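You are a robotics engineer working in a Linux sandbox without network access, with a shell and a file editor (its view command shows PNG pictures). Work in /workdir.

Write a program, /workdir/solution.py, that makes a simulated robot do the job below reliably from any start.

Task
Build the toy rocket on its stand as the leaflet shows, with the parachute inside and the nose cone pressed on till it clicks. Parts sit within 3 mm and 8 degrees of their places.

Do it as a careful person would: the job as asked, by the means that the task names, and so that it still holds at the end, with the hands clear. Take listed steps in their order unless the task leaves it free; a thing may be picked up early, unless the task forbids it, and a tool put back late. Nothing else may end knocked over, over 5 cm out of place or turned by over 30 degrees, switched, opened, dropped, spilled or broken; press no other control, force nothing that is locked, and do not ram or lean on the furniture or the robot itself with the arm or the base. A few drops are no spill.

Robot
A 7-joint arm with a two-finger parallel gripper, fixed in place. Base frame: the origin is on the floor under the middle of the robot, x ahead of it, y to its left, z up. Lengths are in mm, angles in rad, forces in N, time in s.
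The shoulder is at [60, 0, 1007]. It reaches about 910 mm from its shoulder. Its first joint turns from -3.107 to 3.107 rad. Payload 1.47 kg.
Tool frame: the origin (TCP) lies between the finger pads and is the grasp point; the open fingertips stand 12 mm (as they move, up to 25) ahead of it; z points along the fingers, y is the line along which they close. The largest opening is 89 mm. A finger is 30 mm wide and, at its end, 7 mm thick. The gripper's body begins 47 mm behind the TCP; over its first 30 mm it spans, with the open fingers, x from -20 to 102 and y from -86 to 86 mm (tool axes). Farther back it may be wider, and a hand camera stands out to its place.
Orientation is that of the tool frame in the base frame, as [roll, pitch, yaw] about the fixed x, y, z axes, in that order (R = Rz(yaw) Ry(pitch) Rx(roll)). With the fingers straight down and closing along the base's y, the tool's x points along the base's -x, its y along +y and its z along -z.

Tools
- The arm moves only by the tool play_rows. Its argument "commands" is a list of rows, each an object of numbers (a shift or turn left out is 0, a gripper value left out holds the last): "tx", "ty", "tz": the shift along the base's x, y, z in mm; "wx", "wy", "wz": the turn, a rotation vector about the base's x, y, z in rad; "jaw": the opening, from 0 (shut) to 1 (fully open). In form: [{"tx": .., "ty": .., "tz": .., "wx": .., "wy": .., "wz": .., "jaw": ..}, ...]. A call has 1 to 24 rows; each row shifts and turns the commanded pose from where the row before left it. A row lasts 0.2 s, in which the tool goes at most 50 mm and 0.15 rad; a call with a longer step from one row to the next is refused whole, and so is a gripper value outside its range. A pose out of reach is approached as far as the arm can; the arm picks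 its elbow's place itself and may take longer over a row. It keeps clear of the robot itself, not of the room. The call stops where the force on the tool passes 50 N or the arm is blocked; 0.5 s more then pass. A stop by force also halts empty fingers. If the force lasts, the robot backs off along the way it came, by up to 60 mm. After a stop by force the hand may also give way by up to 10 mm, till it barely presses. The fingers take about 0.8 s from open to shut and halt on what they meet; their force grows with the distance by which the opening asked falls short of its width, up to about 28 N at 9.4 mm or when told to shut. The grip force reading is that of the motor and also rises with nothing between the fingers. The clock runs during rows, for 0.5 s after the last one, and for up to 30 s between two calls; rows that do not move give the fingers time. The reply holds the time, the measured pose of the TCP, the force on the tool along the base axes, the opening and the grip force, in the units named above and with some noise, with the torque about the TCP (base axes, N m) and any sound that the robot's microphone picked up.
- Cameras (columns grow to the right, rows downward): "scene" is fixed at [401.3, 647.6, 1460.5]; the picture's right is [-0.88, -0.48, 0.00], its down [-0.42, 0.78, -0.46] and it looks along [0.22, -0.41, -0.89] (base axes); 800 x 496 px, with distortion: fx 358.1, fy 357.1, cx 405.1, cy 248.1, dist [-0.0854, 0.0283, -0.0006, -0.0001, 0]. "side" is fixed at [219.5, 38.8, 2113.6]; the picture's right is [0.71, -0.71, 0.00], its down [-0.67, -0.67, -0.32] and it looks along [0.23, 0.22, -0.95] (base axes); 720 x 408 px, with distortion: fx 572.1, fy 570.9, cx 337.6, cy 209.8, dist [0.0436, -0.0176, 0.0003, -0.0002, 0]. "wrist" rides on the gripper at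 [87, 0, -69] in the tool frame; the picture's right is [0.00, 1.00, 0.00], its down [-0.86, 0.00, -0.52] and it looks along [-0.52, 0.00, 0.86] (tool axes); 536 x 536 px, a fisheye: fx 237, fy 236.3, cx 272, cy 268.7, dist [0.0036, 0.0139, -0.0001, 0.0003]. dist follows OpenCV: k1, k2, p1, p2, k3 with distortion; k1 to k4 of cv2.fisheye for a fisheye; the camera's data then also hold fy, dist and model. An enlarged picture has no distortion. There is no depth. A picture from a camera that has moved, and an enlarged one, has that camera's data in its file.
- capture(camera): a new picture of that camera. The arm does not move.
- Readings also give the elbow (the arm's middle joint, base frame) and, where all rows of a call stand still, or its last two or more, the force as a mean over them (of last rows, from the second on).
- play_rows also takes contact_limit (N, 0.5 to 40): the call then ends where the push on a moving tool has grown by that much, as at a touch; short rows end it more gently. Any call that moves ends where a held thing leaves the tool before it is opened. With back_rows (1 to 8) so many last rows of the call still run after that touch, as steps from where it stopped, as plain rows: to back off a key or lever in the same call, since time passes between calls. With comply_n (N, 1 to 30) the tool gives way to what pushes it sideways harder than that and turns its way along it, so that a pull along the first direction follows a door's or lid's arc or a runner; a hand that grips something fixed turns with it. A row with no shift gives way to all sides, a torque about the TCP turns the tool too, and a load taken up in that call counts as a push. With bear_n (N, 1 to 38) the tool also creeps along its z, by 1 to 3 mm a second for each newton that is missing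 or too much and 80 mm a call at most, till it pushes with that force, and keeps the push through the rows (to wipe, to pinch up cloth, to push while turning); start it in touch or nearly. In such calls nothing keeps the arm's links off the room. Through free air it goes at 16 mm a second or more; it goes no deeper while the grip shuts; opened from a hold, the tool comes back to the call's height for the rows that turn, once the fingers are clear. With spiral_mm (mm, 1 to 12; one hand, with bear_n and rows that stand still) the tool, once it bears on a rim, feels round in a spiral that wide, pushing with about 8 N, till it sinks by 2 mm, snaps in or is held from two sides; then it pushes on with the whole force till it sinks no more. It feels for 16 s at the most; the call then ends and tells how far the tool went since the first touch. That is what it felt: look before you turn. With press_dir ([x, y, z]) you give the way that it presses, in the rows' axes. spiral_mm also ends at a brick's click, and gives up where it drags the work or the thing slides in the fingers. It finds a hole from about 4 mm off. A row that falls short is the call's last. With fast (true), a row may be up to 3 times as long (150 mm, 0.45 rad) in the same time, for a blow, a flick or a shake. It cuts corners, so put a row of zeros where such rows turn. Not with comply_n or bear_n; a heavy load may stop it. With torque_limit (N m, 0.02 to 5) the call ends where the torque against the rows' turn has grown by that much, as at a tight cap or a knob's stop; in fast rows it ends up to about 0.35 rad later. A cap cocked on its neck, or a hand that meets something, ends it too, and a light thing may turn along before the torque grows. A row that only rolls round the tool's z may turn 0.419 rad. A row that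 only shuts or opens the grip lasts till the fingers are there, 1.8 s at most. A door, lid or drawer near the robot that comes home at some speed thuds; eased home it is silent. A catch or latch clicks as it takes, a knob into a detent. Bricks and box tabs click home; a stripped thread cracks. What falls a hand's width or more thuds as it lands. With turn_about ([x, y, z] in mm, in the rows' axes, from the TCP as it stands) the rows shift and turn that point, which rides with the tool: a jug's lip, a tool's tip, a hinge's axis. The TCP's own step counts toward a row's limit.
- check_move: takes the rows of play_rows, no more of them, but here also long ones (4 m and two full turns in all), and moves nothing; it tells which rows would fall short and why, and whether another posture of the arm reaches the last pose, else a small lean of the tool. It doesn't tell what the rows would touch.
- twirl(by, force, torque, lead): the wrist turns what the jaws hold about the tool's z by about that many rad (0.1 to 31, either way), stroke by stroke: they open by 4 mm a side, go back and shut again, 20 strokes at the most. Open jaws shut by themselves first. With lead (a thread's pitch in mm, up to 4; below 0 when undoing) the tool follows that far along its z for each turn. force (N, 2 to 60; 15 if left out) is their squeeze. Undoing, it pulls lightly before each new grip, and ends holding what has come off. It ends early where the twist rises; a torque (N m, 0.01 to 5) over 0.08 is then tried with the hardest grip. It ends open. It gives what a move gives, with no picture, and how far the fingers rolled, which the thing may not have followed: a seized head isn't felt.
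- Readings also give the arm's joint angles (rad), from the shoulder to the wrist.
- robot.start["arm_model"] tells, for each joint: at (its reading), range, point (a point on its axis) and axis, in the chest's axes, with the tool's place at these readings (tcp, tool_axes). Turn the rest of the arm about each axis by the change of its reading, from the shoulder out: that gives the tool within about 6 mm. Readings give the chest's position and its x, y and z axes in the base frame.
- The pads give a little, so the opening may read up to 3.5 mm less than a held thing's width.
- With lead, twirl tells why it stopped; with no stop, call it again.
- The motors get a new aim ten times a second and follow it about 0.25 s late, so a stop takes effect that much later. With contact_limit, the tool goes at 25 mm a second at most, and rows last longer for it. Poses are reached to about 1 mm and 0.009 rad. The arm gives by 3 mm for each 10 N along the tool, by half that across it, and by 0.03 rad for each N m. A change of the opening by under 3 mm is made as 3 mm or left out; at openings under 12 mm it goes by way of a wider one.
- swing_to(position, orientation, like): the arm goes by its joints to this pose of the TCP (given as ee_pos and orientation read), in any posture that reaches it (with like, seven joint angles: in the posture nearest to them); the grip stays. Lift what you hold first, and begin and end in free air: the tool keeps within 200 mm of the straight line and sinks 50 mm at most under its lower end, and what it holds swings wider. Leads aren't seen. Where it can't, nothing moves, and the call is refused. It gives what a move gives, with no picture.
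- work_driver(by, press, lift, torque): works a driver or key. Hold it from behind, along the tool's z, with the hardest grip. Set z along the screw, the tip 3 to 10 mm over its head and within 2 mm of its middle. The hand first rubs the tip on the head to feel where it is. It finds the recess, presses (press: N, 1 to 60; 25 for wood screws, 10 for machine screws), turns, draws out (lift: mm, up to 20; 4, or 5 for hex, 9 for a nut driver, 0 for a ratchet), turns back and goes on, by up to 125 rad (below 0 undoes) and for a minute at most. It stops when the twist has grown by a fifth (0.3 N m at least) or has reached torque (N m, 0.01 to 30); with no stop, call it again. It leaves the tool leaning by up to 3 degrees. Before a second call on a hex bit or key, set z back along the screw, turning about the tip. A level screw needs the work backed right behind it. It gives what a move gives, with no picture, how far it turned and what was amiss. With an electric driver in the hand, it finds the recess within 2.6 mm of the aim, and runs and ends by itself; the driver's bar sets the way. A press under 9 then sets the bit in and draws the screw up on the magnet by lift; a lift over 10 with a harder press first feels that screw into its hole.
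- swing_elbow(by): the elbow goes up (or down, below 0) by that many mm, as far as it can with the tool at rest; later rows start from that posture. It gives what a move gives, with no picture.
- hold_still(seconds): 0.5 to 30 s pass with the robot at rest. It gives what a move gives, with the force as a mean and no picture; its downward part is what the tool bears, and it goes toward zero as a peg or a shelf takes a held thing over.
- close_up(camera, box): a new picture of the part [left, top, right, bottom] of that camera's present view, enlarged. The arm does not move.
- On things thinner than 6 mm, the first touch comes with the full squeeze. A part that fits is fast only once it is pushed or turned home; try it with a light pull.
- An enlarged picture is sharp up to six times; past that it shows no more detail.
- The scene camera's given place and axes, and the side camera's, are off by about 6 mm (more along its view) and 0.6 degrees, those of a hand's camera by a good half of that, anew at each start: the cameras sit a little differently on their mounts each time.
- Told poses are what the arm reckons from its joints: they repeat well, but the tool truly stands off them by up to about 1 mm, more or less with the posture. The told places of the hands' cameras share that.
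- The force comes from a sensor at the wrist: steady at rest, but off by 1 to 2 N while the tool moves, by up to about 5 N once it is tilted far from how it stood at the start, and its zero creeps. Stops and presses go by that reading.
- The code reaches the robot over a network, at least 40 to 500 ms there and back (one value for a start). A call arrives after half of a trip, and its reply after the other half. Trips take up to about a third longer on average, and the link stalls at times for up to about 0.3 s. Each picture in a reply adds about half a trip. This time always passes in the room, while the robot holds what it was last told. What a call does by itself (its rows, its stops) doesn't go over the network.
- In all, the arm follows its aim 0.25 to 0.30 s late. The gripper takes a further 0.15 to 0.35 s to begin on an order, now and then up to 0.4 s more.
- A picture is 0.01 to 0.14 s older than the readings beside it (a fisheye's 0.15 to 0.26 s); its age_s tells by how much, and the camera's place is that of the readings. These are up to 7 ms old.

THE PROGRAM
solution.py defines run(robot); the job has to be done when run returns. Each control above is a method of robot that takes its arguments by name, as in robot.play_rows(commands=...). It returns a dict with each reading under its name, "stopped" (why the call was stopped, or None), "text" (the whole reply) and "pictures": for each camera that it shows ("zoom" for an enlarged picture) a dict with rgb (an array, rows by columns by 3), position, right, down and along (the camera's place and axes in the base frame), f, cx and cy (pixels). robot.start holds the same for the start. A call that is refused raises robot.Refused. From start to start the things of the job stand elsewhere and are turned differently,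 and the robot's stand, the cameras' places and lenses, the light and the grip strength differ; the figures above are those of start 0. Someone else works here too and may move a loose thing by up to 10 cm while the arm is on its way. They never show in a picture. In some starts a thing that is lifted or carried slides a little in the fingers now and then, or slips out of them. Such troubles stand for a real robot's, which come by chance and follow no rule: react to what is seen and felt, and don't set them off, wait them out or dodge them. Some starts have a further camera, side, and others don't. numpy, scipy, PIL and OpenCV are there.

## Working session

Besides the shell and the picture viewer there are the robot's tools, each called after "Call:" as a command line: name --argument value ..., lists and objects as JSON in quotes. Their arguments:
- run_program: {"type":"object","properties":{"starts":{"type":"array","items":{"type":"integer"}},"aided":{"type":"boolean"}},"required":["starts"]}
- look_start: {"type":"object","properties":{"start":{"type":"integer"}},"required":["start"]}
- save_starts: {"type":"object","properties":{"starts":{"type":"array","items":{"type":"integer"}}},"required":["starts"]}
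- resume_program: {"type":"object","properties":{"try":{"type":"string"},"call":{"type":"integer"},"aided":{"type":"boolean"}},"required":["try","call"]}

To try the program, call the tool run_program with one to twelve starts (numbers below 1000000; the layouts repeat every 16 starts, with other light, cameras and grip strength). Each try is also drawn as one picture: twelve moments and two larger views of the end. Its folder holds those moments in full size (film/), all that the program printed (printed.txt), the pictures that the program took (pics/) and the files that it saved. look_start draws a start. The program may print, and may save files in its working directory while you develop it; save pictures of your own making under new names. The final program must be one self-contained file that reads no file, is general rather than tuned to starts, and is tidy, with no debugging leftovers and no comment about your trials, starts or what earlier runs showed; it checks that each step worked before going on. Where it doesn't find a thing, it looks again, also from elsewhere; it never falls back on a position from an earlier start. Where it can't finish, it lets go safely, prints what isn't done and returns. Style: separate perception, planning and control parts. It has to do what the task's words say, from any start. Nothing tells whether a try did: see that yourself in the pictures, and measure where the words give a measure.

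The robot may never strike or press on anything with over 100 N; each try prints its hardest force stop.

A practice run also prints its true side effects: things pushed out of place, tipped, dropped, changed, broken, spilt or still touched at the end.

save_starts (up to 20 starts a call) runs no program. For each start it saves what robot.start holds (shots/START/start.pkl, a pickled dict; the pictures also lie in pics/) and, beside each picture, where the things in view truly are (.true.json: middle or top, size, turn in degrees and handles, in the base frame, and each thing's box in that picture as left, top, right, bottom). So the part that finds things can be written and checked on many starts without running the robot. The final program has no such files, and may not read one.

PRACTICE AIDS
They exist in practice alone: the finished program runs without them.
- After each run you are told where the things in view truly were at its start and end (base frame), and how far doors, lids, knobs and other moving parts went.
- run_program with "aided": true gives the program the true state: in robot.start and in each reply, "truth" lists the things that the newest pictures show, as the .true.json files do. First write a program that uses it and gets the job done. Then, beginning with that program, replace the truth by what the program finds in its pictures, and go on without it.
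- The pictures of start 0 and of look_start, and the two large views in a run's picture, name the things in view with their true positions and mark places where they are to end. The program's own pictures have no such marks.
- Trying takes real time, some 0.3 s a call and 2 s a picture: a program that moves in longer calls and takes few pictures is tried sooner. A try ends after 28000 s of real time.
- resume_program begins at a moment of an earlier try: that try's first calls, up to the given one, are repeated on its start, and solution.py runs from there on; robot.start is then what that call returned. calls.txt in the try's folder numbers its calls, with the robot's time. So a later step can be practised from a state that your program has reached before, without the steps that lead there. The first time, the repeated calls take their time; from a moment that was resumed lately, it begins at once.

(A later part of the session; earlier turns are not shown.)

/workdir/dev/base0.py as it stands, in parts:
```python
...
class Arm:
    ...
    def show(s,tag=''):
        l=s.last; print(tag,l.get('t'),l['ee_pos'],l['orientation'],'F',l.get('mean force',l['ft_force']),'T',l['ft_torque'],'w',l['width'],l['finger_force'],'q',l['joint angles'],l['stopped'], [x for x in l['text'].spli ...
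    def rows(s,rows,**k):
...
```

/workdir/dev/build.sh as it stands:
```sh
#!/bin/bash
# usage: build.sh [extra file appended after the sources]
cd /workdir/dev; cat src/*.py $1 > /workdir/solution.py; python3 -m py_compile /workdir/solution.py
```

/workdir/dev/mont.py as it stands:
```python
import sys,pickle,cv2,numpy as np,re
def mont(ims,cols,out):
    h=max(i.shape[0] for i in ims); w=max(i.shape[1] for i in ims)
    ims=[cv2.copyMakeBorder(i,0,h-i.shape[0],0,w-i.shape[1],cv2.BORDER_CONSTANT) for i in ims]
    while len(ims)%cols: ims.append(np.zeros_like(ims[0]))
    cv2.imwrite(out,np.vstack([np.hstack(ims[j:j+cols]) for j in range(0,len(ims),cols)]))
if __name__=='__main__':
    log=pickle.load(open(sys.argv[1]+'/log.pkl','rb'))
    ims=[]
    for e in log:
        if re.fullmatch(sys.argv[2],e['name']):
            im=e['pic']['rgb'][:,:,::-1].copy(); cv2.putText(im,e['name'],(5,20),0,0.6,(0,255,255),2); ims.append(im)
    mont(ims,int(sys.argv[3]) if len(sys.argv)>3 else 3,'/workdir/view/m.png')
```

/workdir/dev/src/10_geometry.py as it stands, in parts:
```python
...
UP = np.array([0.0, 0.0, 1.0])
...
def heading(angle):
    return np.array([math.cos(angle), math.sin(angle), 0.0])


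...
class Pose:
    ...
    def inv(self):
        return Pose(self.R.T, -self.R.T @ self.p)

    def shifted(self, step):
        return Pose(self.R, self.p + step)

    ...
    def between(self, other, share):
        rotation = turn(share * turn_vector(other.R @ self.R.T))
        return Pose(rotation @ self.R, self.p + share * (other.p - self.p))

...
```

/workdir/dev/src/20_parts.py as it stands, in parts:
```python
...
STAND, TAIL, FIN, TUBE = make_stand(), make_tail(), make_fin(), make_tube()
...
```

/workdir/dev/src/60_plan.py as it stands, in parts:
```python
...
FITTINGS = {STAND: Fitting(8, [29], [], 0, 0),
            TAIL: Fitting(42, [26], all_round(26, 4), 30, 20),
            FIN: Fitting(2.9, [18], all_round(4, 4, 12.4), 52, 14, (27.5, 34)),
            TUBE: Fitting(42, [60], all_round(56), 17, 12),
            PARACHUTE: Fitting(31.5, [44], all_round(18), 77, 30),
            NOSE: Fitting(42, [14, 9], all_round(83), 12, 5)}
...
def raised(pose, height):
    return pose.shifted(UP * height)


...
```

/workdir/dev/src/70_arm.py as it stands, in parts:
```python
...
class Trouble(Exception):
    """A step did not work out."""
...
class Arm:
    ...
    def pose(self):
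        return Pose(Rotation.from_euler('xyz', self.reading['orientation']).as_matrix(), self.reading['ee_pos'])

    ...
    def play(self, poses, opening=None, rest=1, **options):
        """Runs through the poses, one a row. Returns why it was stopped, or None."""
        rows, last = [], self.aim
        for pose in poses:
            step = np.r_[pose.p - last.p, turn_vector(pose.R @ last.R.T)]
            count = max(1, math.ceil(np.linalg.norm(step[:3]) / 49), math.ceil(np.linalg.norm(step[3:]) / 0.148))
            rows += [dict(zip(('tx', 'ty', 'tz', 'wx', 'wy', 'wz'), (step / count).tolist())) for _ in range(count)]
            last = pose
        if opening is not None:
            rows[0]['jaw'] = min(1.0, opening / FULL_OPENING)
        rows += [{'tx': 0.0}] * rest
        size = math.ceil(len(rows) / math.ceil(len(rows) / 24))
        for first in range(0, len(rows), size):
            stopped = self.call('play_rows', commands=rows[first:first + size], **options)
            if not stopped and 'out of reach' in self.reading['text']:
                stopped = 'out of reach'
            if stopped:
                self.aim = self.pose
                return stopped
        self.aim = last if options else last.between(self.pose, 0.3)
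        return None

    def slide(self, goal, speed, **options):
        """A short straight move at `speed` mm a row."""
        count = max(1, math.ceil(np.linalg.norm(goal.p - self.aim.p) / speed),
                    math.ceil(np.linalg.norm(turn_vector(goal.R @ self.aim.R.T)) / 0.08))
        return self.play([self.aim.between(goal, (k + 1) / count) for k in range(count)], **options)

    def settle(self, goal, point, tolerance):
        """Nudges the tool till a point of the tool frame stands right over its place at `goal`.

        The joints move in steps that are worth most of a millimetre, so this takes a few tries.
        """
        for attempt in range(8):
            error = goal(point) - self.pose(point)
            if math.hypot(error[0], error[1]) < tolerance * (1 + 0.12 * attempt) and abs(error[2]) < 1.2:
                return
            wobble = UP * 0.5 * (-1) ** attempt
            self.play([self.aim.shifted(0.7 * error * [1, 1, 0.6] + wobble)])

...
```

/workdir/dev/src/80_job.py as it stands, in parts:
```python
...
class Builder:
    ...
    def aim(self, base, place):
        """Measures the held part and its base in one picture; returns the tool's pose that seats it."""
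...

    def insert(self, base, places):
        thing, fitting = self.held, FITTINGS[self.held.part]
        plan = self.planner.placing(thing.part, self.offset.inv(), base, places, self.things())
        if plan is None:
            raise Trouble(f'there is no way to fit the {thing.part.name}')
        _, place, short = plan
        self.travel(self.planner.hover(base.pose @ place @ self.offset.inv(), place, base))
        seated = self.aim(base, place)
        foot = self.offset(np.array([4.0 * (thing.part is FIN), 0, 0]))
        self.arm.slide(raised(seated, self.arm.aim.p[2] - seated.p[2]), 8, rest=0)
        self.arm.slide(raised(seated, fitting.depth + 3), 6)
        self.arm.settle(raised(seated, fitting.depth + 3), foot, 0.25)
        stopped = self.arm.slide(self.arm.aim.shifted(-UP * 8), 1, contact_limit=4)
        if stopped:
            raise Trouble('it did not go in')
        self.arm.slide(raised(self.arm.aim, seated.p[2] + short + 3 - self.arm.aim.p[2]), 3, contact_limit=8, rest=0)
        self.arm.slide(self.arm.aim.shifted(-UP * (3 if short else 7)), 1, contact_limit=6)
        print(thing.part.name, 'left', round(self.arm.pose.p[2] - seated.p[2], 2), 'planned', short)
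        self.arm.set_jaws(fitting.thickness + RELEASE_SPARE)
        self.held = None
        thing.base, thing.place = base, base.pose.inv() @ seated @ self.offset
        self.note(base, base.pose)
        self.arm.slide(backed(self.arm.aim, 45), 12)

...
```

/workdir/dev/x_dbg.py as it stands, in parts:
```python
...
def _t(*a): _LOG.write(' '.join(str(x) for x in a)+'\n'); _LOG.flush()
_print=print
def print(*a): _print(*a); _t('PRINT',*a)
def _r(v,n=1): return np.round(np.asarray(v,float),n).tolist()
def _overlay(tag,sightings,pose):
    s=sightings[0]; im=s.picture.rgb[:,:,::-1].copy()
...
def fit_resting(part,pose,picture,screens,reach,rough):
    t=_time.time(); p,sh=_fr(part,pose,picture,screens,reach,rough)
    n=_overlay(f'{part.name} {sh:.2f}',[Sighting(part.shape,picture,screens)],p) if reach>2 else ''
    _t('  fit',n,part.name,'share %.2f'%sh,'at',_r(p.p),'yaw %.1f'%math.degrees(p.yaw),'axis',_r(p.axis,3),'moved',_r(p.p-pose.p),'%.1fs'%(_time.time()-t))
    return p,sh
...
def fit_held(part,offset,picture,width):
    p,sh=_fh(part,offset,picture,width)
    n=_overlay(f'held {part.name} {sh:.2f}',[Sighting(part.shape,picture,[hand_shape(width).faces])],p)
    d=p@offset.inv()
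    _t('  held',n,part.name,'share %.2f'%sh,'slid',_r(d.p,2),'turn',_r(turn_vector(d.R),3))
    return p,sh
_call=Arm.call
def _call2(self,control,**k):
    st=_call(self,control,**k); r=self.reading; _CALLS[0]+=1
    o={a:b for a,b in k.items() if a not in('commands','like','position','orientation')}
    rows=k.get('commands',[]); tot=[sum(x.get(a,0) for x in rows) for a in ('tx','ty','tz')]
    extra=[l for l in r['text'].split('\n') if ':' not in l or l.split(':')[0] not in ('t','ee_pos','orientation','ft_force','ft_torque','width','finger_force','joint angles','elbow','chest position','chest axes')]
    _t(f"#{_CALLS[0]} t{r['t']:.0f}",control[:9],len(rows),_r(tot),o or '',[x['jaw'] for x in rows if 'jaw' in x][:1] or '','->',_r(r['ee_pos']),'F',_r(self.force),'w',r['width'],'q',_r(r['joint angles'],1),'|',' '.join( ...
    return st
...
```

Call:
run_program --starts '[1]'

```text
start 1: the program ran to its end; ended at 46 s after 34 calls; force stops 0; side effects: rocket tail is still touched; picture: runs/010_start1/film.png
truly, at the start (base frame, mm): rocket stand middle [426.0, 325.0, 768.0], turned -51.0 degrees; tail section middle [332.0, 397.0, 776.0], turned 64.0 degrees; rocket fin middle [538.0, 145.0, 778.0], turned -49.0 degrees; rocket fin middle [587.0, 187.0, 778.0], turned -49.0 degrees; rocket fin middle [594.0, 82.0, 778.0], turned -49.0 degrees; rocket fin middle [642.0, 124.0, 778.0], turned -49.0 degrees; body tube middle [342.0, 571.0, 787.0], turned 151.0 degrees; rolled parachute middle [226.0, 427.0, 771.0], turned 74.0 degrees; nose cone middle [245.0, 522.0, 759.0], turned -64.0 degrees; fin holder middle [589.0, 136.0, 752.0], turned -49.0 degrees
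truly, at the end (base frame, mm): rocket stand middle [426.0, 325.0, 768.0], turned -51.0 degrees; tail section middle [426.0, 325.0, 830.0], turned 40.0 degrees; rocket fin middle [538.0, 145.0, 778.0], turned -49.0 degrees; rocket fin middle [587.0, 187.0, 778.0], turned -49.0 degrees; rocket fin middle [594.0, 82.0, 778.0], turned -49.0 degrees; rocket fin middle [642.0, 124.0, 778.0], turned -49.0 degrees; body tube middle [342.0, 571.0, 787.0], turned 151.0 degrees; rolled parachute middle [226.0, 427.0, 771.0], turned 74.0 degrees; nose cone middle [245.0, 522.0, 759.0], turned -64.0 degrees; leaflet middle [626.0, 458.0, 873.0], turned -59.0 degrees; fin holder middle [589.0, 136.0, 752.0], turned -49.0 degrees
Not done: it did not go in
```

```bash
cd /workdir; cat runs/010_start1/trace.txt | cut -c1-420; cat > dev/ov.py <<'E'
import sys,cv2,glob
from mont import mont
d=glob.glob(f'/workdir/runs/{sys.argv[1]}*')[0]
fs=[f'{d}/o{int(n):03d}.jpg' for n in sys.argv[2:]] or sorted(glob.glob(d+'/o*.jpg'))
ims=[cv2.imread(f) for f in fs]
mont(ims,min(3,len(ims)) if len(ims)<10 else 4,'/workdir/view/m.png')
E
python3 dev/ov.py 010
```

```text
>> build
>> survey
#1 t1 play_rows 2 [0.0, 0.0, 0.0]  [1.0] -> [487.8, -22.6, 1078.6] F [-0.0, 0.0, -0.0] w 88.9 q [1.5, -0.7, -1.1, 1.9, -0.6, 1.6, -2.7] | mean force: [-0.02, 0.0, -0.01] joints allow a turn about the tool's z of: [6.109, -0.698]
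#2 t5 swing_to 0 [0.0, 0.0, 0.0]   -> [489.4, -23.1, 1049.5] F [0.2, 0.4, -0.4] w 88.9 q [-0.1, -0.6, 0.0, 2.6, 0.0, 0.5, 0.0] | 
>> travel
#6 t7 play_rows 6 [0.3, 39.3, 0.0]   -> [489.3, 16.4, 1049.8] F [0.5, 0.3, -0.4] w 88.9 q [0.0, -0.6, 0.0, 2.6, 0.0, 0.5, -0.0] | mean force: [0.52, 0.26, -0.35] joints allow a turn about the tool's z of: [2.269, -3.84]
>> travel
#8 t10 play_rows 9 [-49.9, 185.3, 0.1]   -> [439.2, 201.7, 1050.1] F [0.6, 0.4, -0.0] w 88.9 q [0.3, -0.6, 0.1, 2.6, 0.2, 0.6, -0.1] | mean force: [0.6, 0.41, -0.03] joints allow a turn about the tool's z of: [2.793, -3.84]
>> travel
#10 t12 play_rows 9 [-125.4, 145.1, -0.0]   -> [314.3, 346.8, 1049.8] F [0.6, 0.3, -0.2] w 88.9 q [0.7, -0.6, 0.3, 2.6, 0.3, 0.6, -0.2] | mean force: [0.58, 0.3, -0.23] joints allow a turn about the tool's z of: [2.793, -3.84]
>> inspect stand
>> look_at stand
>> travel
#12 t17 play_rows 9 [39.9, -85.0, -159.9]   -> [354.0, 261.6, 890.2] F [0.2, 0.4, -0.1] w 88.9 q [0.5, -0.3, 0.3, 2.7, 0.2, 0.5, -0.1] | mean force: [0.19, 0.36, -0.14] joints allow a turn about the tool's z of: [3.665, -3.84]
  fit o001 stand share 0.90 at [425.6, 325.1, 740.7] yaw 38.4 axis [0.0, -0.0, 1.0] moved [0.6, 0.1, 0.7] 0.2s
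>> mount tail section stand
>> pick tail section
>> inspect tail section
>> look_at tail section
>> travel
#14 t19 play_rows 7 [-77.6, 55.8, -0.1]   -> [276.3, 318.0, 890.3] F [0.1, 0.2, -0.1] w 88.9 q [0.7, -0.4, 0.3, 2.7, 0.3, 0.5, -0.2] | mean force: [0.06, 0.24, -0.12] joints allow a turn about the tool's z of: [3.665, -3.84]
  fit o002 tail section share 0.95 at [331.5, 397.3, 740.9] yaw 63.6 axis [0.003, 0.0, 1.0] moved [1.7, 1.3, 0.9] 0.2s
>> travel
#16 t21 play_rows 1 [0.0, 0.0, 0.0]  [0.7207207207207208] -> [276.4, 317.9, 890.2] F [0.1, 0.1, -0.1] w 63.8 q [0.7, -0.4, 0.3, 2.7, 0.3, 0.5, -0.2] | mean force: [0.06, 0.13, -0.13] joints allow a turn about the tool's z of: [3.665, -3.84]
#17 t23 play_rows 9 [55.3, 79.7, -44.3]   -> [332.0, 397.0, 845.3] F [-0.3, 0.1, -0.1] w 63.8 q [0.6, 0.2, 0.4, 2.2, -0.1, 0.8, -0.1] | mean force: [-0.26, 0.12, -0.06] joints allow a turn about the tool's z of: [3.142, -3.665]
  fit o003 tail section share 0.83 at [331.5, 397.0, 740.7] yaw 63.7 axis [0.003, 0.001, 1.0] moved [0.0, -0.3, -0.1] 0.1s
#19 t24 play_rows 1 [-0.0, -0.2, 0.0]   -> [332.0, 396.9, 845.3] F [-0.3, -0.1, -0.1] w 63.8 q [0.6, 0.2, 0.4, 2.2, -0.1, 0.8, -0.1] | joints allow a turn about the tool's z of: [3.142, -3.665]
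#20 t27 play_rows 13 [-0.2, -0.0, -56.9] {'contact_limit': 5}  -> [331.7, 397.6, 788.9] F [-0.2, 0.3, 0.0] w 63.8 q [0.6, 0.3, 0.4, 2.2, -0.2, 0.6, 0.0] | joints allow a turn about the tool's z of: [3.665, -3.665]
#21 t28 play_rows 2 [-0.0, -0.4, 0.4]   -> [331.7, 396.3, 789.0] F [-0.2, 0.1, 0.1] w 63.8 q [0.6, 0.3, 0.4, 2.2, -0.2, 0.6, 0.0] | joints allow a turn about the tool's z of: [3.665, -3.665]
#22 t29 play_rows 2 [-0.0, 0.5, -0.6]   -> [331.7, 397.6, 788.8] F [-0.3, 0.0, 0.1] w 63.8 q [0.6, 0.3, 0.4, 2.2, -0.2, 0.6, 0.0] | joints allow a turn about the tool's z of: [3.665, -3.665]
#23 t31 play_rows 1 [0.0, 0.0, 0.0]  [0.0] -> [331.6, 397.5, 788.8] F [-0.3, -0.0, 0.1] w 41.0 q [0.6, 0.3, 0.4, 2.2, -0.2, 0.6, 0.0] | mean force: [-0.3, -0.02, 0.1] joints allow a turn about the tool's z of: [3.665, -3.665]
#24 t33 play_rows 5 [0.0, -0.0, 20.0]   -> [331.6, 397.1, 809.4] F [-0.2, 0.3, -0.5] w 41.0 q [0.6, 0.3, 0.4, 2.2, -0.2, 0.7, -0.0] | joints allow a turn about the tool's z of: [3.316, -3.665]
>> insert stand
>> travel
#25 t36 play_rows 13 [79.8, -83.2, 51.8]   -> [411.6, 313.5, 860.7] F [0.0, 0.1, -0.4] w 41.0 q [0.4, 0.2, 0.3, 2.2, -0.1, 0.8, 0.1] | mean force: [0.02, 0.14, -0.42] joints allow a turn about the tool's z of: [2.967, -3.142]
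>> aim stand
  held o004 tail section share 0.83 slid [-0.29, 0.01, 0.32] turn [0.001, 0.001, 0.011]
  fit o005 stand share 0.88 at [425.7, 324.7, 740.9] yaw 39.2 axis [0.0, -0.0, 1.0] moved [0.1, -0.4, 0.3] 0.0s
#27 t37 play_rows 3 [14.4, 11.1, 0.0]   -> [425.9, 325.2, 860.2] F [-0.2, 0.2, -0.3] w 41.0 q [0.5, 0.2, 0.3, 2.1, -0.1, 0.8, 0.1] | joints allow a turn about the tool's z of: [2.967, -3.84]
#28 t39 play_rows 4 [0.0, -0.1, -12.3]   -> [425.9, 325.1, 848.5] F [-0.5, 0.0, -0.4] w 41.0 q [0.5, 0.2, 0.3, 2.1, -0.1, 0.8, 0.1] | joints allow a turn about the tool's z of: [2.967, -3.84]
#29 t40 play_rows 2 [0.0, -0.2, 0.4]   -> [425.9, 325.2, 848.7] F [-0.6, 0.0, -0.4] w 41.0 q [0.5, 0.2, 0.3, 2.1, -0.1, 0.8, 0.1] | joints allow a turn about the tool's z of: [2.967, -3.84]
#30 t40 play_rows 2 [0.0, -0.3, -0.7]   -> [425.9, 325.2, 848.6] F [-0.5, 0.0, -0.4] w 41.0 q [0.5, 0.2, 0.3, 2.1, -0.1, 0.8, 0.1] | joints allow a turn about the tool's z of: [2.967, -3.84]
#31 t42 play_rows 2 [0.0, -0.3, 0.3]   -> [425.9, 324.2, 848.2] F [-0.3, 0.1, -0.4] w 41.0 q [0.5, 0.2, 0.3, 2.1, -0.1, 0.8, 0.1] | joints allow a turn about the tool's z of: [2.967, -3.84]
#32 t42 play_rows 2 [0.0, 0.4, -0.5]   -> [425.8, 324.3, 848.2] F [-0.4, 0.0, -0.5] w 41.0 q [0.5, 0.2, 0.3, 2.1, -0.1, 0.8, 0.1] | joints allow a turn about the tool's z of: [2.967, -3.84]
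#33 t43 play_rows 2 [0.1, 0.3, 0.5]   -> [425.8, 325.1, 848.2] F [-0.3, 0.1, -0.6] w 41.0 q [0.5, 0.2, 0.3, 2.1, -0.1, 0.8, 0.1] | joints allow a turn about the tool's z of: [2.967, -3.84]
#34 t46 play_rows 9 [0.0, 0.0, -8.0] {'contact_limit': 4}  -> [426.0, 324.9, 842.4] F [-0.1, -0.2, 0.1] w 41.0 q [0.5, 0.2, 0.3, 2.1, -0.1, 0.8, 0.1] | joints allow a turn about the tool's z of: [3.142, -3.84] stopped in row 9: the force on the tool changed by as much as was asked; the commanded pose now lies on the row's line, as far along as the tool got
!! insert it did not go in
!! mount it did not go in
!! build it did not go in
PRINT Not done: it did not go in
```

View /workdir/view/m.png

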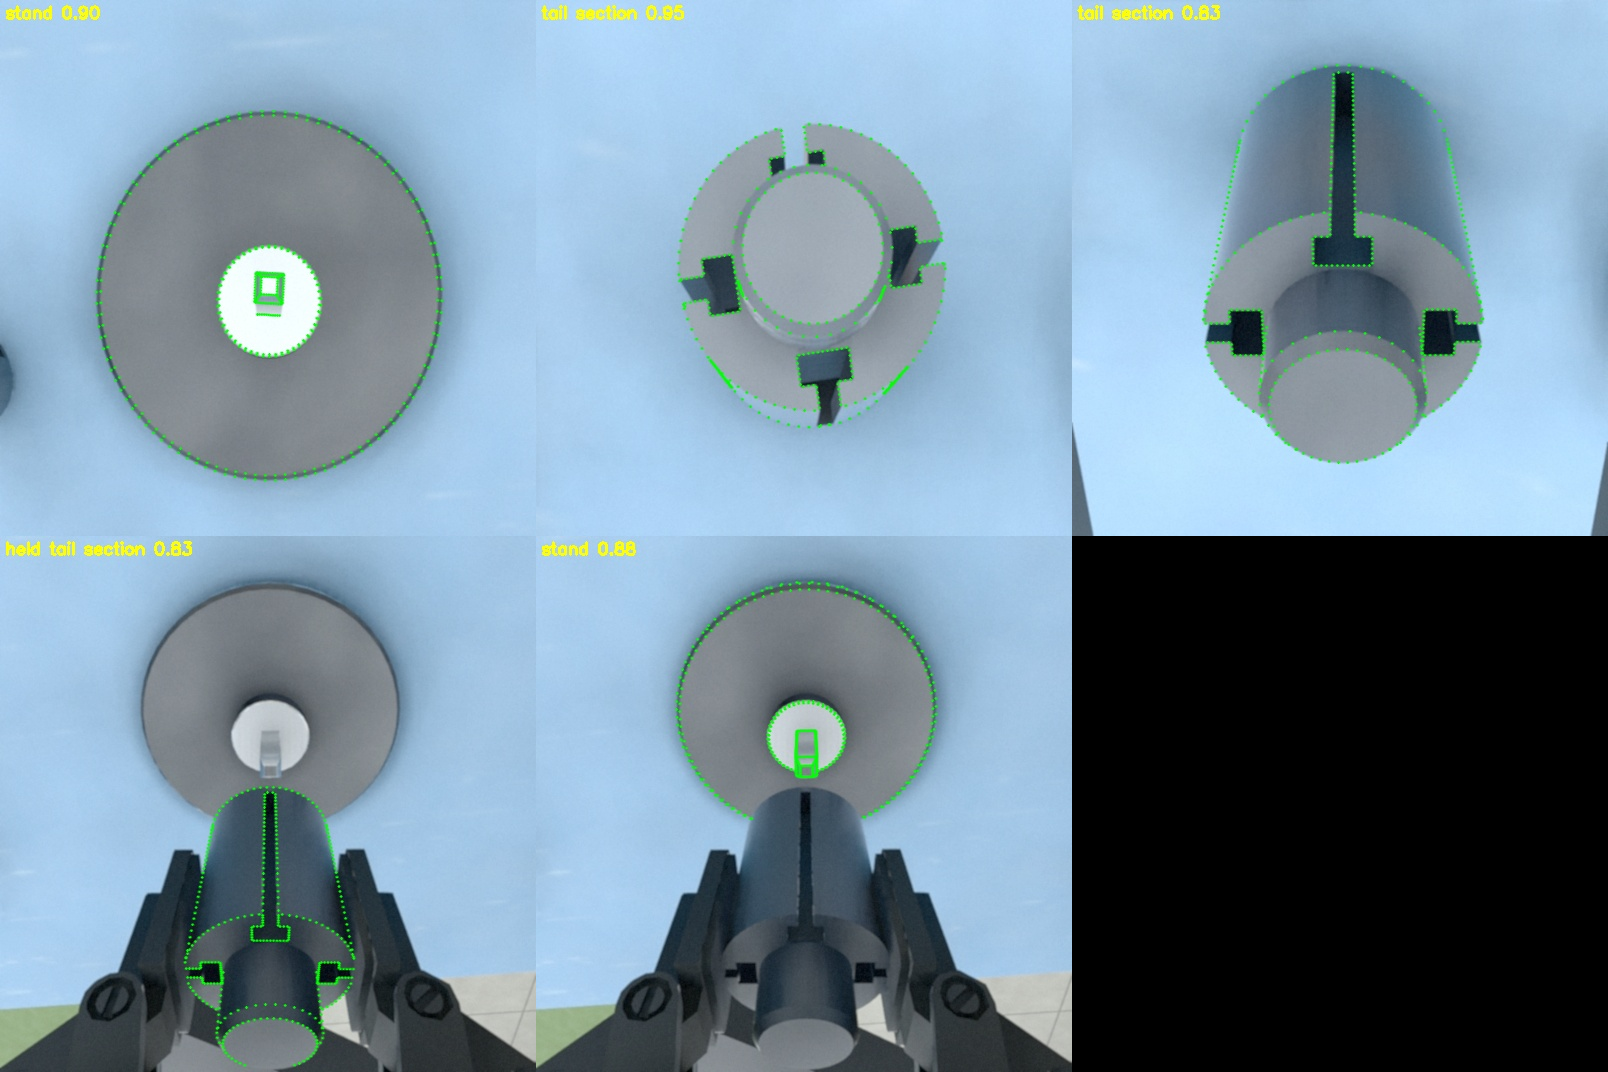

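```bash
cd /workdir; tail -5 runs/010_start1/calls.txt | cut -c1-200; cat > solution.py <<'E'
import numpy as np
def run(robot):
    def go(dz,**k):
        r=robot.play_rows(commands=[{'tz':dz},{'tz':0},{'tz':0}],**k)
        print(r['ee_pos'],r.get('mean force'),r['ft_torque'],r['stopped'])
    for i in range(8): go(-1)
    for i in range(8): go(-3)
    for i in range(5): go(-1)
E
```

```text
30 40.5 s play_rows
31 41.5 s play_rows
32 42.5 s play_rows
33 43.4 s play_rows
34 45.7 s play_rows
```

Call:
resume_program --try "010_start1" --call 33

```text
start 1: the program ran to its end; ended at 68 s after 21 calls; force stops 0; side effects: rocket tail is still touched; picture: runs/011_start1/film.png
truly, at the start (base frame, mm): rocket stand middle [426.0, 325.0, 768.0], turned -51.0 degrees; tail section middle [332.0, 397.0, 776.0], turned 64.0 degrees; rocket fin middle [538.0, 145.0, 778.0], turned -49.0 degrees; rocket fin middle [587.0, 187.0, 778.0], turned -49.0 degrees; rocket fin middle [594.0, 82.0, 778.0], turned -49.0 degrees; rocket fin middle [642.0, 124.0, 778.0], turned -49.0 degrees; body tube middle [342.0, 571.0, 787.0], turned 151.0 degrees; rolled parachute middle [226.0, 427.0, 771.0], turned 74.0 degrees; nose cone middle [245.0, 522.0, 759.0], turned -64.0 degrees; fin holder middle [589.0, 136.0, 752.0], turned -49.0 degrees
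truly, at the end (base frame, mm): rocket stand middle [426.0, 325.0, 768.0], turned -51.0 degrees; tail section middle [426.0, 325.0, 803.0], turned 40.0 degrees; rocket fin middle [538.0, 145.0, 778.0], turned -49.0 degrees; rocket fin middle [587.0, 187.0, 778.0], turned -49.0 degrees; rocket fin middle [594.0, 82.0, 778.0], turned -49.0 degrees; rocket fin middle [642.0, 124.0, 778.0], turned -49.0 degrees; body tube middle [342.0, 571.0, 787.0], turned 151.0 degrees; rolled parachute middle [226.0, 427.0, 771.0], turned 74.0 degrees; nose cone middle [245.0, 522.0, 759.0], turned -64.0 degrees; leaflet middle [626.0, 458.0, 873.0], turned -59.0 degrees; fin holder middle [589.0, 136.0, 752.0], turned -49.0 degrees
[425.8, 325.1, 847.2] [-0.3, 0.18, -0.51] [-0.04, -0.05, 0.02] None
[425.8, 325.1, 846.1] [-0.32, 0.25, -0.36] [-0.04, -0.04, 0.02] None
[425.8, 325.2, 846.2] [-0.33, 0.23, -0.31] [-0.03, -0.04, 0.02] None
[425.8, 325.2, 844.8] [-0.29, 0.2, -0.26] [-0.05, -0.05, 0.02] None
[425.6, 325.3, 843.9] [-0.2, 0.09, -0.26] [-0.01, -0.03, 0.02] None
[426.1, 324.9, 842.7] [0.03, -0.11, -0.01] [0.0, -0.04, 0.01] None
[426.0, 324.7, 841.4] [-0.12, -0.56, 0.24] [-0.06, -0.06, 0.01] None
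[425.9, 324.5, 840.3] [-0.13, -0.1, -0.27] [-0.04, -0.08, 0.01] None
[426.0, 324.8, 837.4] [-0.28, -0.02, -0.36] [-0.04, -0.07, 0.0] None
[425.9, 324.7, 834.4] [-0.45, 0.07, -0.37] [-0.04, -0.07, 0.01] None
[425.7, 324.6, 831.4] [-0.47, 0.07, -0.42] [-0.02, -0.07, 0.01] None
[426.0, 324.6, 828.8] [-0.44, 0.0, -0.4] [-0.01, -0.08, 0.01] None
[426.2, 324.7, 825.4] [-0.22, 0.08, -0.32] [-0.02, -0.06, 0.02] None
[426.2, 324.6, 822.4] [-0.22, 0.07, -0.63] [-0.02, -0.04, 0.01] None
[426.0, 324.7, 819.0] [-0.36, 0.05, -0.42] [-0.02, -0.06, 0.02] None
[426.0, 324.5, 816.6] [-0.31, 0.29, -0.44] [-0.07, -0.05, 0.02] None
[425.9, 324.5, 815.4] [-0.36, 0.08, -0.28] [-0.01, -0.06, 0.01] None
[426.1, 324.6, 815.1] [-0.54, 0.05, 1.28] [-0.04, -0.05, 0.02] None
[426.1, 324.6, 815.0] [-0.65, -0.05, 2.61] [-0.07, -0.02, 0.01] None
[426.2, 324.7, 815.0] [-1.45, -0.72, 4.64] [-0.11, 0.03, 0.01] None
[426.2, 324.7, 815.0] [-2.3, -1.52, 6.77] [-0.1, 0.08, -0.03] None
```

```bash
cd /workdir; python3 - <<'E'
p='/workdir/dev/src/80_job.py'; s=open(p).read()
a=s.index("        stopped = self.arm.slide(self.arm.aim.shifted(-UP * 8), 1"); b=s.index("        print(thing.part.name, 'left'")
s=s[:a]+'''        free = self.arm.force
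        for inside in (1.5, 3.5, 6.5):
            self.arm.slide(raised(self.arm.aim, seated.p[2] + fitting.depth - inside - self.arm.aim.p[2]), 1.5, rest=2)
            print('inside', inside, (self.arm.force - free).round(1), (self.arm.pose(foot) - seated(foot)).round(2))
            if (self.arm.force - free)[2] > 4:
                raise Trouble('it did not go in')
        self.arm.slide(raised(self.arm.aim, seated.p[2] + short + 1 - self.arm.aim.p[2]), 3, contact_limit=12, rest=2)
        print('near', (self.arm.force - free).round(1), (self.arm.pose(foot) - seated(foot)).round(2))
        self.arm.slide(self.arm.aim.shifted(-UP * (1 if short else 3)), 1, rest=2)
        print('end', (self.arm.force - free).round(1), (self.arm.pose(foot) - seated(foot)).round(2))
'''+s[b:]
s=s.replace('''        self.arm.slide(raised(seated, fitting.depth + 3), 6)
''','''        self.arm.slide(raised(seated, fitting.depth + 3), 6, rest=2)
''')
open(p,'w').write(s)
p='/workdir/dev/src/70_arm.py'; s=open(p).read()
s=s.replace("self.play([self.aim.shifted(0.7 * error * [1, 1, 0.6] + wobble)])","self.play([self.aim.shifted(0.7 * error * [1, 1, 0.6] + wobble)], rest=2)")
s=s.replace("self.aim = last if options else last.between(self.pose, 0.3)","self.aim = last")
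open(p,'w').write(s)
p='/workdir/dev/x_dbg.py'; s=open(p).read()
s=s.replace("'chest axes')]","'chest axes','mean force',\"joints allow a turn about the tool's z of\")]")
open(p,'w').write(s)
E
bash dev/build.sh x_dbg.py
```

```text
(no output)
```

Call:
run_program --starts '[1]'

```text
start 1: the program ran to its end; ended at 81 s after 52 calls; force stops 0; side effects: rocket fin3 is still touched; picture: runs/012_start1/film.png
truly, at the start (base frame, mm): rocket stand middle [426.0, 325.0, 768.0], turned -51.0 degrees; tail section middle [332.0, 397.0, 776.0], turned 64.0 degrees; rocket fin middle [538.0, 145.0, 778.0], turned -49.0 degrees; rocket fin middle [587.0, 187.0, 778.0], turned -49.0 degrees; rocket fin middle [594.0, 82.0, 778.0], turned -49.0 degrees; rocket fin middle [642.0, 124.0, 778.0], turned -49.0 degrees; body tube middle [342.0, 571.0, 787.0], turned 151.0 degrees; rolled parachute middle [226.0, 427.0, 771.0], turned 74.0 degrees; nose cone middle [245.0, 522.0, 759.0], turned -64.0 degrees; fin holder middle [589.0, 136.0, 752.0], turned -49.0 degrees
truly, at the end (base frame, mm): rocket stand middle [426.0, 325.0, 768.0], turned -51.0 degrees; tail section middle [426.0, 325.0, 803.0], turned 39.0 degrees; rocket fin middle [538.0, 145.0, 778.0], turned -49.0 degrees; rocket fin middle [587.0, 187.0, 778.0], turned -49.0 degrees; rocket fin middle [594.0, 82.0, 778.0], turned -49.0 degrees; rocket fin middle [454.0, 348.0, 847.0], turned 39.0 degrees; body tube middle [342.0, 571.0, 787.0], turned 151.0 degrees; rolled parachute middle [226.0, 427.0, 771.0], turned 74.0 degrees; nose cone middle [245.0, 522.0, 759.0], turned -64.0 degrees; leaflet middle [626.0, 458.0, 873.0], turned -59.0 degrees; fin holder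 middle [589.0, 136.0, 752.0], turned -49.0 degrees
inside 1.5 [-0.1  0.1  0.1] [ 0.17 -0.03 28.99]
inside 3.5 [-0.2  0.   0.1] [ 0.17 -0.03 26.49]
inside 6.5 [-0.1  0.   0.2] [-0.03 -0.03 23.99]
near [ 0.  -0.   0.1] [-0.03 -0.03  1.69]
end [-0.4 -0.8  2.9] [ 0.3  -0.09  0.09]
tail section left 0.09 planned 0.0
inside 1.5 [-0.2  0.3  3.1] [ 0.09  0.68 52.99]
inside 3.5 [ 0.  -0.2  6. ] [ 0.62  1.15 52.69]
Not done: it did not go in
```

```bash
cd /workdir; sed -n '/inspect_holder/,$p' runs/012_start1/trace.txt | cut -c1-220; python3 dev/ov.py 012 6 7 8 9
```

```text
>> inspect_holder
>> look_at fin holder
>> travel
#34 t49 play_rows 1 [0.0, 0.0, 0.0]  [1.0] -> [425.4, 324.7, 858.4] F [-0.2, 0.2, 0.1] w 88.9 q [0.5, 0.2, 0.3, 2.1, -0.1, 0.8, 0.1] | 
#35 t52 play_rows 15 [72.1, -213.1, 32.0]   -> [497.4, 111.7, 891.0] F [-0.0, 0.0, -0.3] w 88.9 q [0.2, -0.1, 0.1, 2.5, 0.0, 0.4, -0.0] | 
  fit o006 fin holder share 1.00 at [588.9, 135.5, 740.2] yaw 131.1 axis [0.0, 0.0, 1.0] moved [-1.1, 0.5, 0.2] 0.1s
  fit  fin share 0.45 at [654.7, 108.7, 752.2] yaw 130.8 axis [0.0, 0.0, 1.0] moved [-0.2, 0.2, -0.0] 0.0s
  fit  fin share 0.63 at [605.0, 65.0, 752.2] yaw 124.9 axis [-0.0, -0.0, 1.0] moved [-1.7, -1.4, -0.1] 0.0s
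  fit  fin share 0.51 at [599.6, 171.8, 752.2] yaw 129.3 axis [0.0, -0.0, 1.0] moved [-0.0, 0.0, -0.0] 0.0s
  fit  fin share 0.84 at [553.2, 129.2, 752.3] yaw 132.6 axis [0.0, 0.0, 1.0] moved [1.8, -0.4, 0.0] 0.0s
  fit  fin share 0.95 at [522.3, 163.1, 752.1] yaw -48.3 axis [0.0, -0.0, 1.0] moved [-0.5, 0.7, -0.2] 0.0s
  fit  fin share 0.98 at [570.8, 205.4, 751.9] yaw -48.9 axis [0.0, -0.0, 1.0] moved [-0.3, 0.9, -0.3] 0.0s
  fit  fin share 0.92 at [577.9, 99.8, 752.2] yaw -49.3 axis [0.0, -0.0, 1.0] moved [-0.2, 0.7, -0.0] 0.0s
  fit  fin share 0.97 at [626.0, 141.8, 752.1] yaw -48.8 axis [0.0, -0.0, 1.0] moved [-0.3, 0.6, -0.1] 0.0s
>> mount fin tail section
>> pick fin
>> travel
#37 t55 play_rows 1 [0.0, 0.0, 0.0]  [0.2804054054054054] -> [497.4, 111.8, 891.0] F [-0.1, 0.2, -0.2] w 25.1 q [0.2, -0.1, 0.1, 2.5, 0.0, 0.4, -0.0] | 
#38 t60 play_rows 20 [150.5, 4.7, -54.1]   -> [648.1, 116.3, 835.9] F [-0.3, -0.0, 0.0] w 25.1 q [0.2, 0.6, -0.0, 1.6, 0.0, 0.9, 1.0] | 
  fit o007 fin share 0.77 at [626.2, 141.6, 753.2] yaw -48.7 axis [0.002, 0.001, 1.0] moved [0.1, -0.2, 1.1] 0.1s
#40 t60 play_rows 1 [0.3, -0.1, 1.1]   -> [648.3, 116.6, 837.3] F [-0.2, 0.2, 0.0] w 25.1 q [0.2, 0.6, -0.0, 1.6, 0.0, 0.9, 1.0] | 
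#41 t63 play_rows 10 [-0.1, -0.0, -43.2] {'contact_limit': 5}  -> [648.4, 116.6, 794.0] F [-0.2, 0.0, 0.2] w 25.1 q [0.2, 0.6, -0.0, 1.7, 0.0, 0.8, 1.0] | 
#42 t64 play_rows 3 [0.2, -0.3, 0.4]   -> [648.4, 116.6, 794.9] F [-0.5, 0.1, 0.1] w 25.1 q [0.2, 0.6, -0.0, 1.7, 0.0, 0.8, 1.0] | 
#43 t65 play_rows 1 [0.0, 0.0, 0.0]  [0.0] -> [648.4, 116.6, 794.8] F [-0.5, 0.1, 0.0] w 2.7 q [0.2, 0.6, -0.0, 1.7, 0.0, 0.8, 1.0] | 
#44 t67 play_rows 6 [0.0, 0.0, 30.0]   -> [648.4, 116.2, 824.9] F [-0.2, 0.0, -0.2] w 2.7 q [0.2, 0.6, -0.0, 1.7, 0.0, 0.9, 1.0] | 
>> insert tail section
>> travel
#45 t72 play_rows 21 [-201.1, 226.6, 72.0]   -> [447.4, 342.5, 896.2] F [-0.3, 0.2, -0.1] w 2.7 q [0.4, 0.2, 0.3, 2.0, -0.1, 0.9, 0.1] | 
>> aim tail section
  held o008 fin share 0.76 slid [0.82, 0.12, 0.4] turn [-0.0, 0.015, 0.0]
  fit o009 tail section share 0.76 at [425.9, 324.1, 766.4] yaw 39.3 axis [0.002, 0.0, 1.0] moved [0.2, -0.4, -0.2] 0.0s
#47 t73 play_rows 3 [13.4, 10.6, 0.0]   -> [460.9, 352.6, 896.4] F [-0.1, -0.1, -0.1] w 2.7 q [0.4, 0.3, 0.3, 1.9, -0.1, 1.0, 0.1] | 
#48 t75 play_rows 7 [0.0, 0.0, -29.8]   -> [460.9, 352.7, 866.7] F [-0.0, 0.5, -0.2] w 2.7 q [0.4, 0.3, 0.3, 1.9, -0.1, 0.9, 0.1] | 
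#49 t76 play_rows 3 [0.1, 0.2, 0.4]   -> [460.9, 352.7, 866.9] F [-0.3, 0.2, -0.2] w 2.7 q [0.4, 0.3, 0.3, 1.9, -0.1, 0.9, 0.1] | 
#50 t78 play_rows 3 [0.1, 0.2, -0.7]   -> [460.9, 352.7, 866.9] F [-0.3, 0.2, -0.1] w 2.7 q [0.4, 0.3, 0.3, 1.9, -0.1, 0.9, 0.1] | 
#51 t79 play_rows 5 [0.0, 0.0, -4.3]   -> [461.2, 353.6, 864.5] F [-0.5, 0.6, 3.0] w 2.7 q [0.4, 0.4, 0.3, 1.9, -0.1, 0.9, 0.1] | 
PRINT inside 1.5 [-0.2  0.3  3.1] [ 0.09  0.68 52.99]
#52 t81 play_rows 4 [0.0, 0.0, -2.0]   -> [461.7, 354.1, 864.2] F [-0.3, 0.0, 5.9] w 2.7 q [0.4, 0.4, 0.3, 1.9, -0.1, 0.9, 0.1] | 
PRINT inside 3.5 [ 0.  -0.2  6. ] [ 0.62  1.15 52.69]
!! insert it did not go in
!! mount it did not go in
!! build it did not go in
PRINT Not done: it did not go in
```

View /workdir/view/m.png

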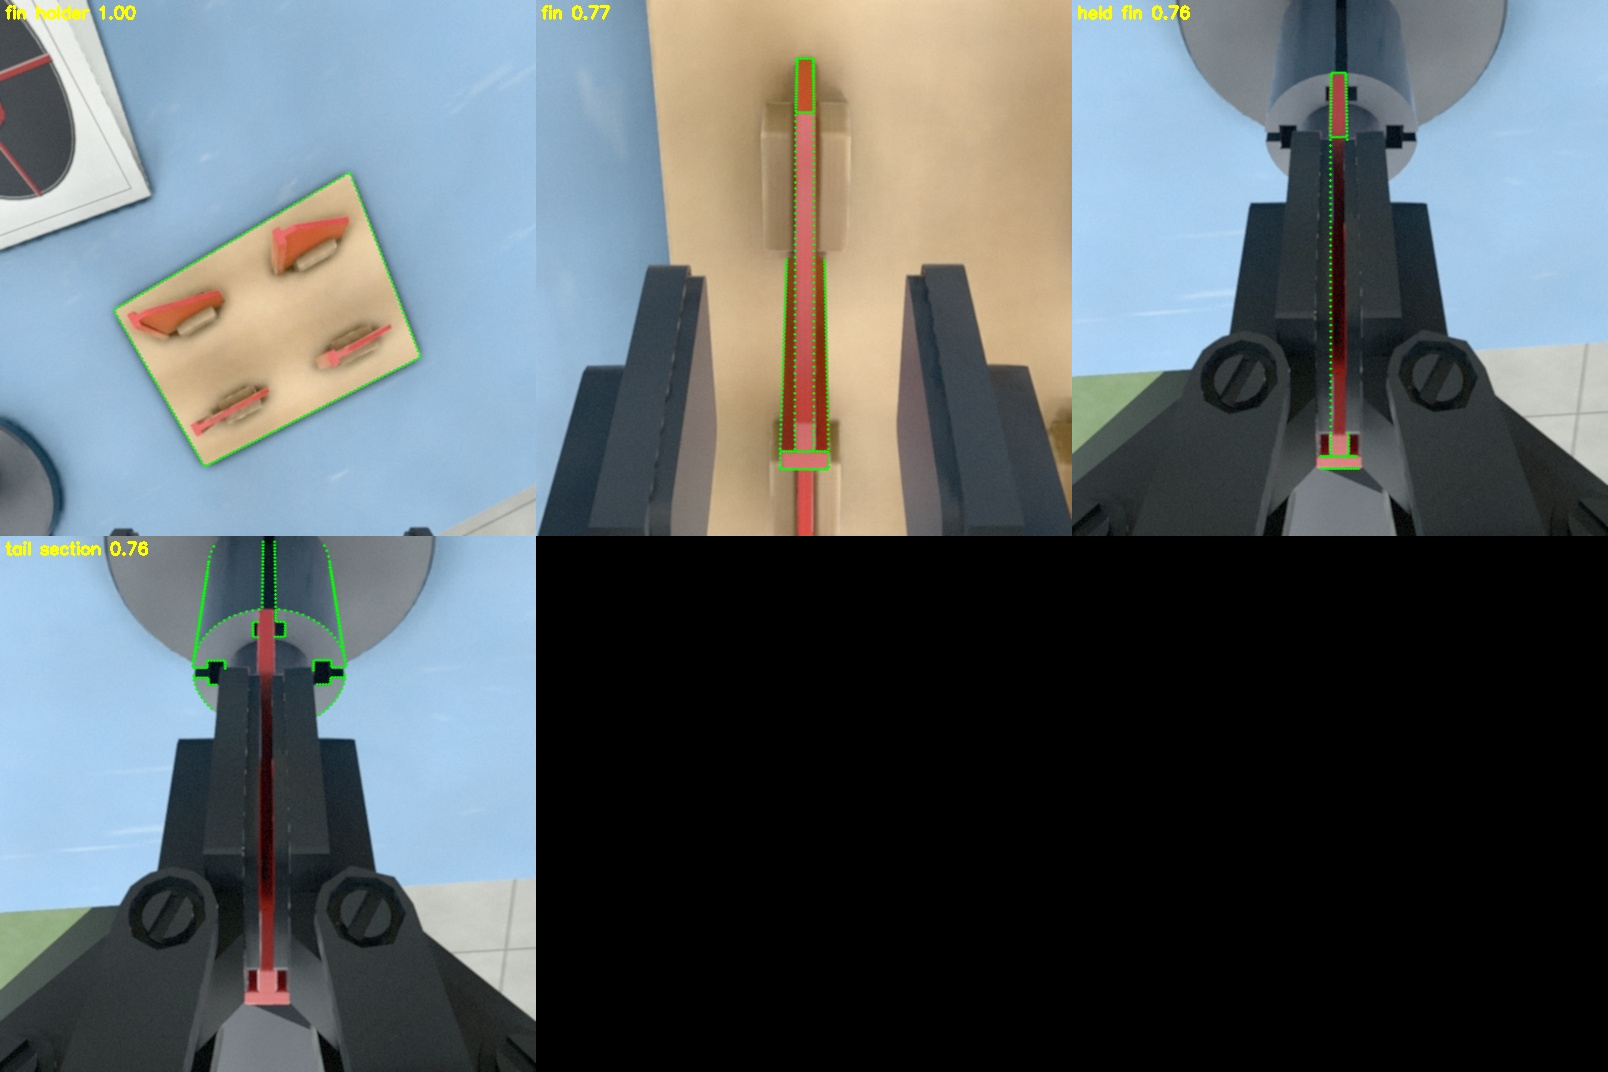

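```bash
cd /workdir; cat > solution.py <<'E'
import numpy as np
def run(robot):
    a=np.radians(39.3); rad=np.array([np.cos(a),np.sin(a),0]); lat=np.array([-np.sin(a),np.cos(a),0]); up=np.array([0,0,1.])
    B=np.array([rad,lat,up]); p0=np.array([461.11,352.92,863.5])
    def go(d,**k):
        v=np.array(d)@B
        r=robot.play_rows(commands=[dict(tx=v[0],ty=v[1],tz=v[2]),{'tz':0},{'tz':0}],**k)
        print(d,(B@(r['ee_pos']-p0)).round(2),(B@r.get('mean force')).round(1),(B@r['ft_torque']).round(2),r['stopped'])
    for i in range(5): go([0,-.3,0])
    for i in range(4): go([-.4,0,0])
    for i in range(5): go([0,.3,0])
    for i in range(4): go([0,0,-1])
E
```

```text
(no output)
```

Call:
resume_program --try "012_start1" --call 51

```text
start 1: the program ran to its end; ended at 100 s after 18 calls; force stops 0; side effects: rocket fin3 is still touched; picture: runs/013_start1/film.png
truly, at the start (base frame, mm): rocket stand middle [426.0, 325.0, 768.0], turned -51.0 degrees; tail section middle [332.0, 397.0, 776.0], turned 64.0 degrees; rocket fin middle [538.0, 145.0, 778.0], turned -49.0 degrees; rocket fin middle [587.0, 187.0, 778.0], turned -49.0 degrees; rocket fin middle [594.0, 82.0, 778.0], turned -49.0 degrees; rocket fin middle [642.0, 124.0, 778.0], turned -49.0 degrees; body tube middle [342.0, 571.0, 787.0], turned 151.0 degrees; rolled parachute middle [226.0, 427.0, 771.0], turned 74.0 degrees; nose cone middle [245.0, 522.0, 759.0], turned -64.0 degrees; fin holder middle [589.0, 136.0, 752.0], turned -49.0 degrees
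truly, at the end (base frame, mm): rocket stand middle [426.0, 325.0, 768.0], turned -51.0 degrees; tail section middle [426.0, 325.0, 803.0], turned 39.0 degrees; rocket fin middle [538.0, 145.0, 778.0], turned -49.0 degrees; rocket fin middle [587.0, 187.0, 778.0], turned -49.0 degrees; rocket fin middle [594.0, 82.0, 778.0], turned -49.0 degrees; rocket fin middle [453.0, 347.0, 842.0], turned 39.0 degrees; body tube middle [342.0, 571.0, 787.0], turned 151.0 degrees; rolled parachute middle [226.0, 427.0, 771.0], turned 74.0 degrees; nose cone middle [245.0, 522.0, 759.0], turned -64.0 degrees; leaflet middle [626.0, 458.0, 873.0], turned -59.0 degrees; fin holder middle [589.0, 136.0, 752.0], turned -49.0 degrees
[0, -0.3, 0] [0.35 0.6  1.  ] [-0.   0.7  3. ] [-0.05  0.02  0.01] None
[0, -0.3, 0] [0.28 0.52 1.  ] [-0.   0.7  3. ] [-0.05  0.02  0.01] None
[0, -0.3, 0] [ 0.29 -0.26 -1.  ] [0.2 0.7 2.1] [-0.08 -0.01  0.01] None
[0, -0.3, 0] [ 0.49 -0.17 -1.8 ] [0.9 0.3 0.4] [-0.07 -0.04  0.01] None
[0, -0.3, 0] [ 0.05 -0.71 -1.2 ] [1.2 0.7 0.6] [-0.06 -0.01  0.01] None
[-0.4, 0, 0] [ 0.11 -0.64 -1.3 ] [0.4 0.3 0.3] [-0.07 -0.02  0.01] None
[-0.4, 0, 0] [-0.19 -1.16 -1.  ] [1.5 1.  0.3] [-0.06 -0.06  0.  ] None
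[-0.4, 0, 0] [-0.11 -1.23 -1.  ] [2.  0.8 0.6] [-0.04 -0.07  0.  ] None
[-0.4, 0, 0] [-0.25 -1.24 -0.6 ] [3.6 0.5 0.2] [-0.03 -0.13 -0.01] None
[0, 0.3, 0] [-0.25 -1.24 -0.6 ] [3.6 0.5 0.3] [-0.02 -0.14  0.  ] None
[0, 0.3, 0] [-0.14 -0.94 -0.8 ] [ 2.5 -0.2  1.3] [-0.06 -0.09  0.02] None
[0, 0.3, 0] [-0.09 -0.73 -0.8 ] [2.5 0.  1.3] [-0.04 -0.08  0.02] None
[0, 0.3, 0] [-0.26 -0.46 -0.9 ] [2.5 0.2 1.2] [-0.04 -0.08  0.01] None
[0, 0.3, 0] [-0.37 -0.11 -0.9 ] [ 3.3 -0.6  1.4] [-0.07 -0.1   0.04] None
[0, 0, -1] [-0.35 -0.26 -0.9 ] [3.6 0.2 1.2] [-0.05 -0.14  0.02] None
[0, 0, -1] [-0.27 -0.32 -1.1 ] [3.4 0.2 2.3] [-0.04 -0.1   0.02] None
[0, 0, -1] [-0.35 -0.26 -3.  ] [3.8 0.1 1. ] [-0.01 -0.16  0.03] None
[0, 0, -1] [-0.29 -0.18 -4.  ] [3.8 0.1 1.1] [-0.02 -0.18  0.02] None
```

```bash
cd /workdir; python3 - <<'E'
p='/workdir/dev/src/80_job.py'; s=open(p).read()
a=s.index("        free = self.arm.force\n"); b=s.index("        print(thing.part.name, 'left'")
s=s[:a]+'''        free = self.arm.force
        self.enter(seated, foot, free, (seated @ self.offset).R)
        self.arm.slide(raised(self.arm.aim, seated.p[2] + short + 1 - self.arm.aim.p[2]), 3, contact_limit=12, rest=2)
        print('near', (self.arm.force - free).round(1), (self.arm.pose(foot) - seated(foot)).round(2))
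        self.arm.slide(self.arm.aim.shifted(-UP * (1 if short else 4)), 1, rest=2)
        print('end', (self.arm.force - free).round(1), (self.arm.pose(foot) - seated(foot)).round(2))
'''+s[b:]
s=s.replace('''    def insert(self, base, places):''','''    def enter(self, seated, foot, free, axes):
        """Feels the held part into its seat's mouth: down while it is free, sideways while it bears."""
        fitting = FITTINGS[self.held.part]
        if self.held.part is FIN:
            tries = [axes[:, 1] * side for side in (0, 0.45, -0.45, 0.9, -0.9, 1.4, -1.4)]
        else:
            tries = [UP * 0] + [heading(2.4 * k) * (0.9 + 0.15 * k) for k in range(8)]
        for _ in range(20):
            error = self.arm.pose(foot) - seated(foot)
            inside, push = fitting.depth - error[2], (self.arm.force - free)[2]
            print('  inside', round(inside, 1), (error @ axes).round(2)[:2], ((self.arm.force - free) @ axes).round(1))
            if inside > 4.5:
                return
            if push < (2.2 if inside < 1.5 else 6):
                step = -UP * (2.0 if inside > -2 else -inside + 1.0)
            elif tries:
                step = (tries.pop(0) - error) * [1, 1, 0]
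            else:
                break
            self.arm.slide(self.arm.aim.shifted(step), 1.5, rest=2)
        raise Trouble(f'the {self.held.part.name} did not go in')

    def insert(self, base, places):''')
open(p,'w').write(s)
p='/workdir/dev/x_dbg.py'; s=open(p).read()
s=s.replace("""    _t('  fit',n""","""    if n: _pk.dump(dict(kind='rest',part=part.name,pose=(pose.R,pose.p),out=(p.R,p.p),data=picture.data,cam=(picture.pose.R,picture.pose.p),screens=list(screens),reach=reach,rough=rough),open(n+'.pkl','wb'))
    _t('  fit',n""")
s=s.replace("""    d=p@offset.inv()
""","""    d=p@offset.inv()
    _pk.dump(dict(kind='held',part=part.name,pose=(offset.R,offset.p),out=(p.R,p.p),data=picture.data,cam=(picture.pose.R,picture.pose.p),width=width),open(n+'.pkl','wb'))
""")
s=s.replace("def print(*a): _print(*a); _t('PRINT',*a)","def print(*a):\n    _t('PRINT',*a)\n    if str(a[0])[:1].isupper(): _print(*a)")
open(p,'w').write(s)
E
bash dev/build.sh x_dbg.py
```

```text
(no output)
```

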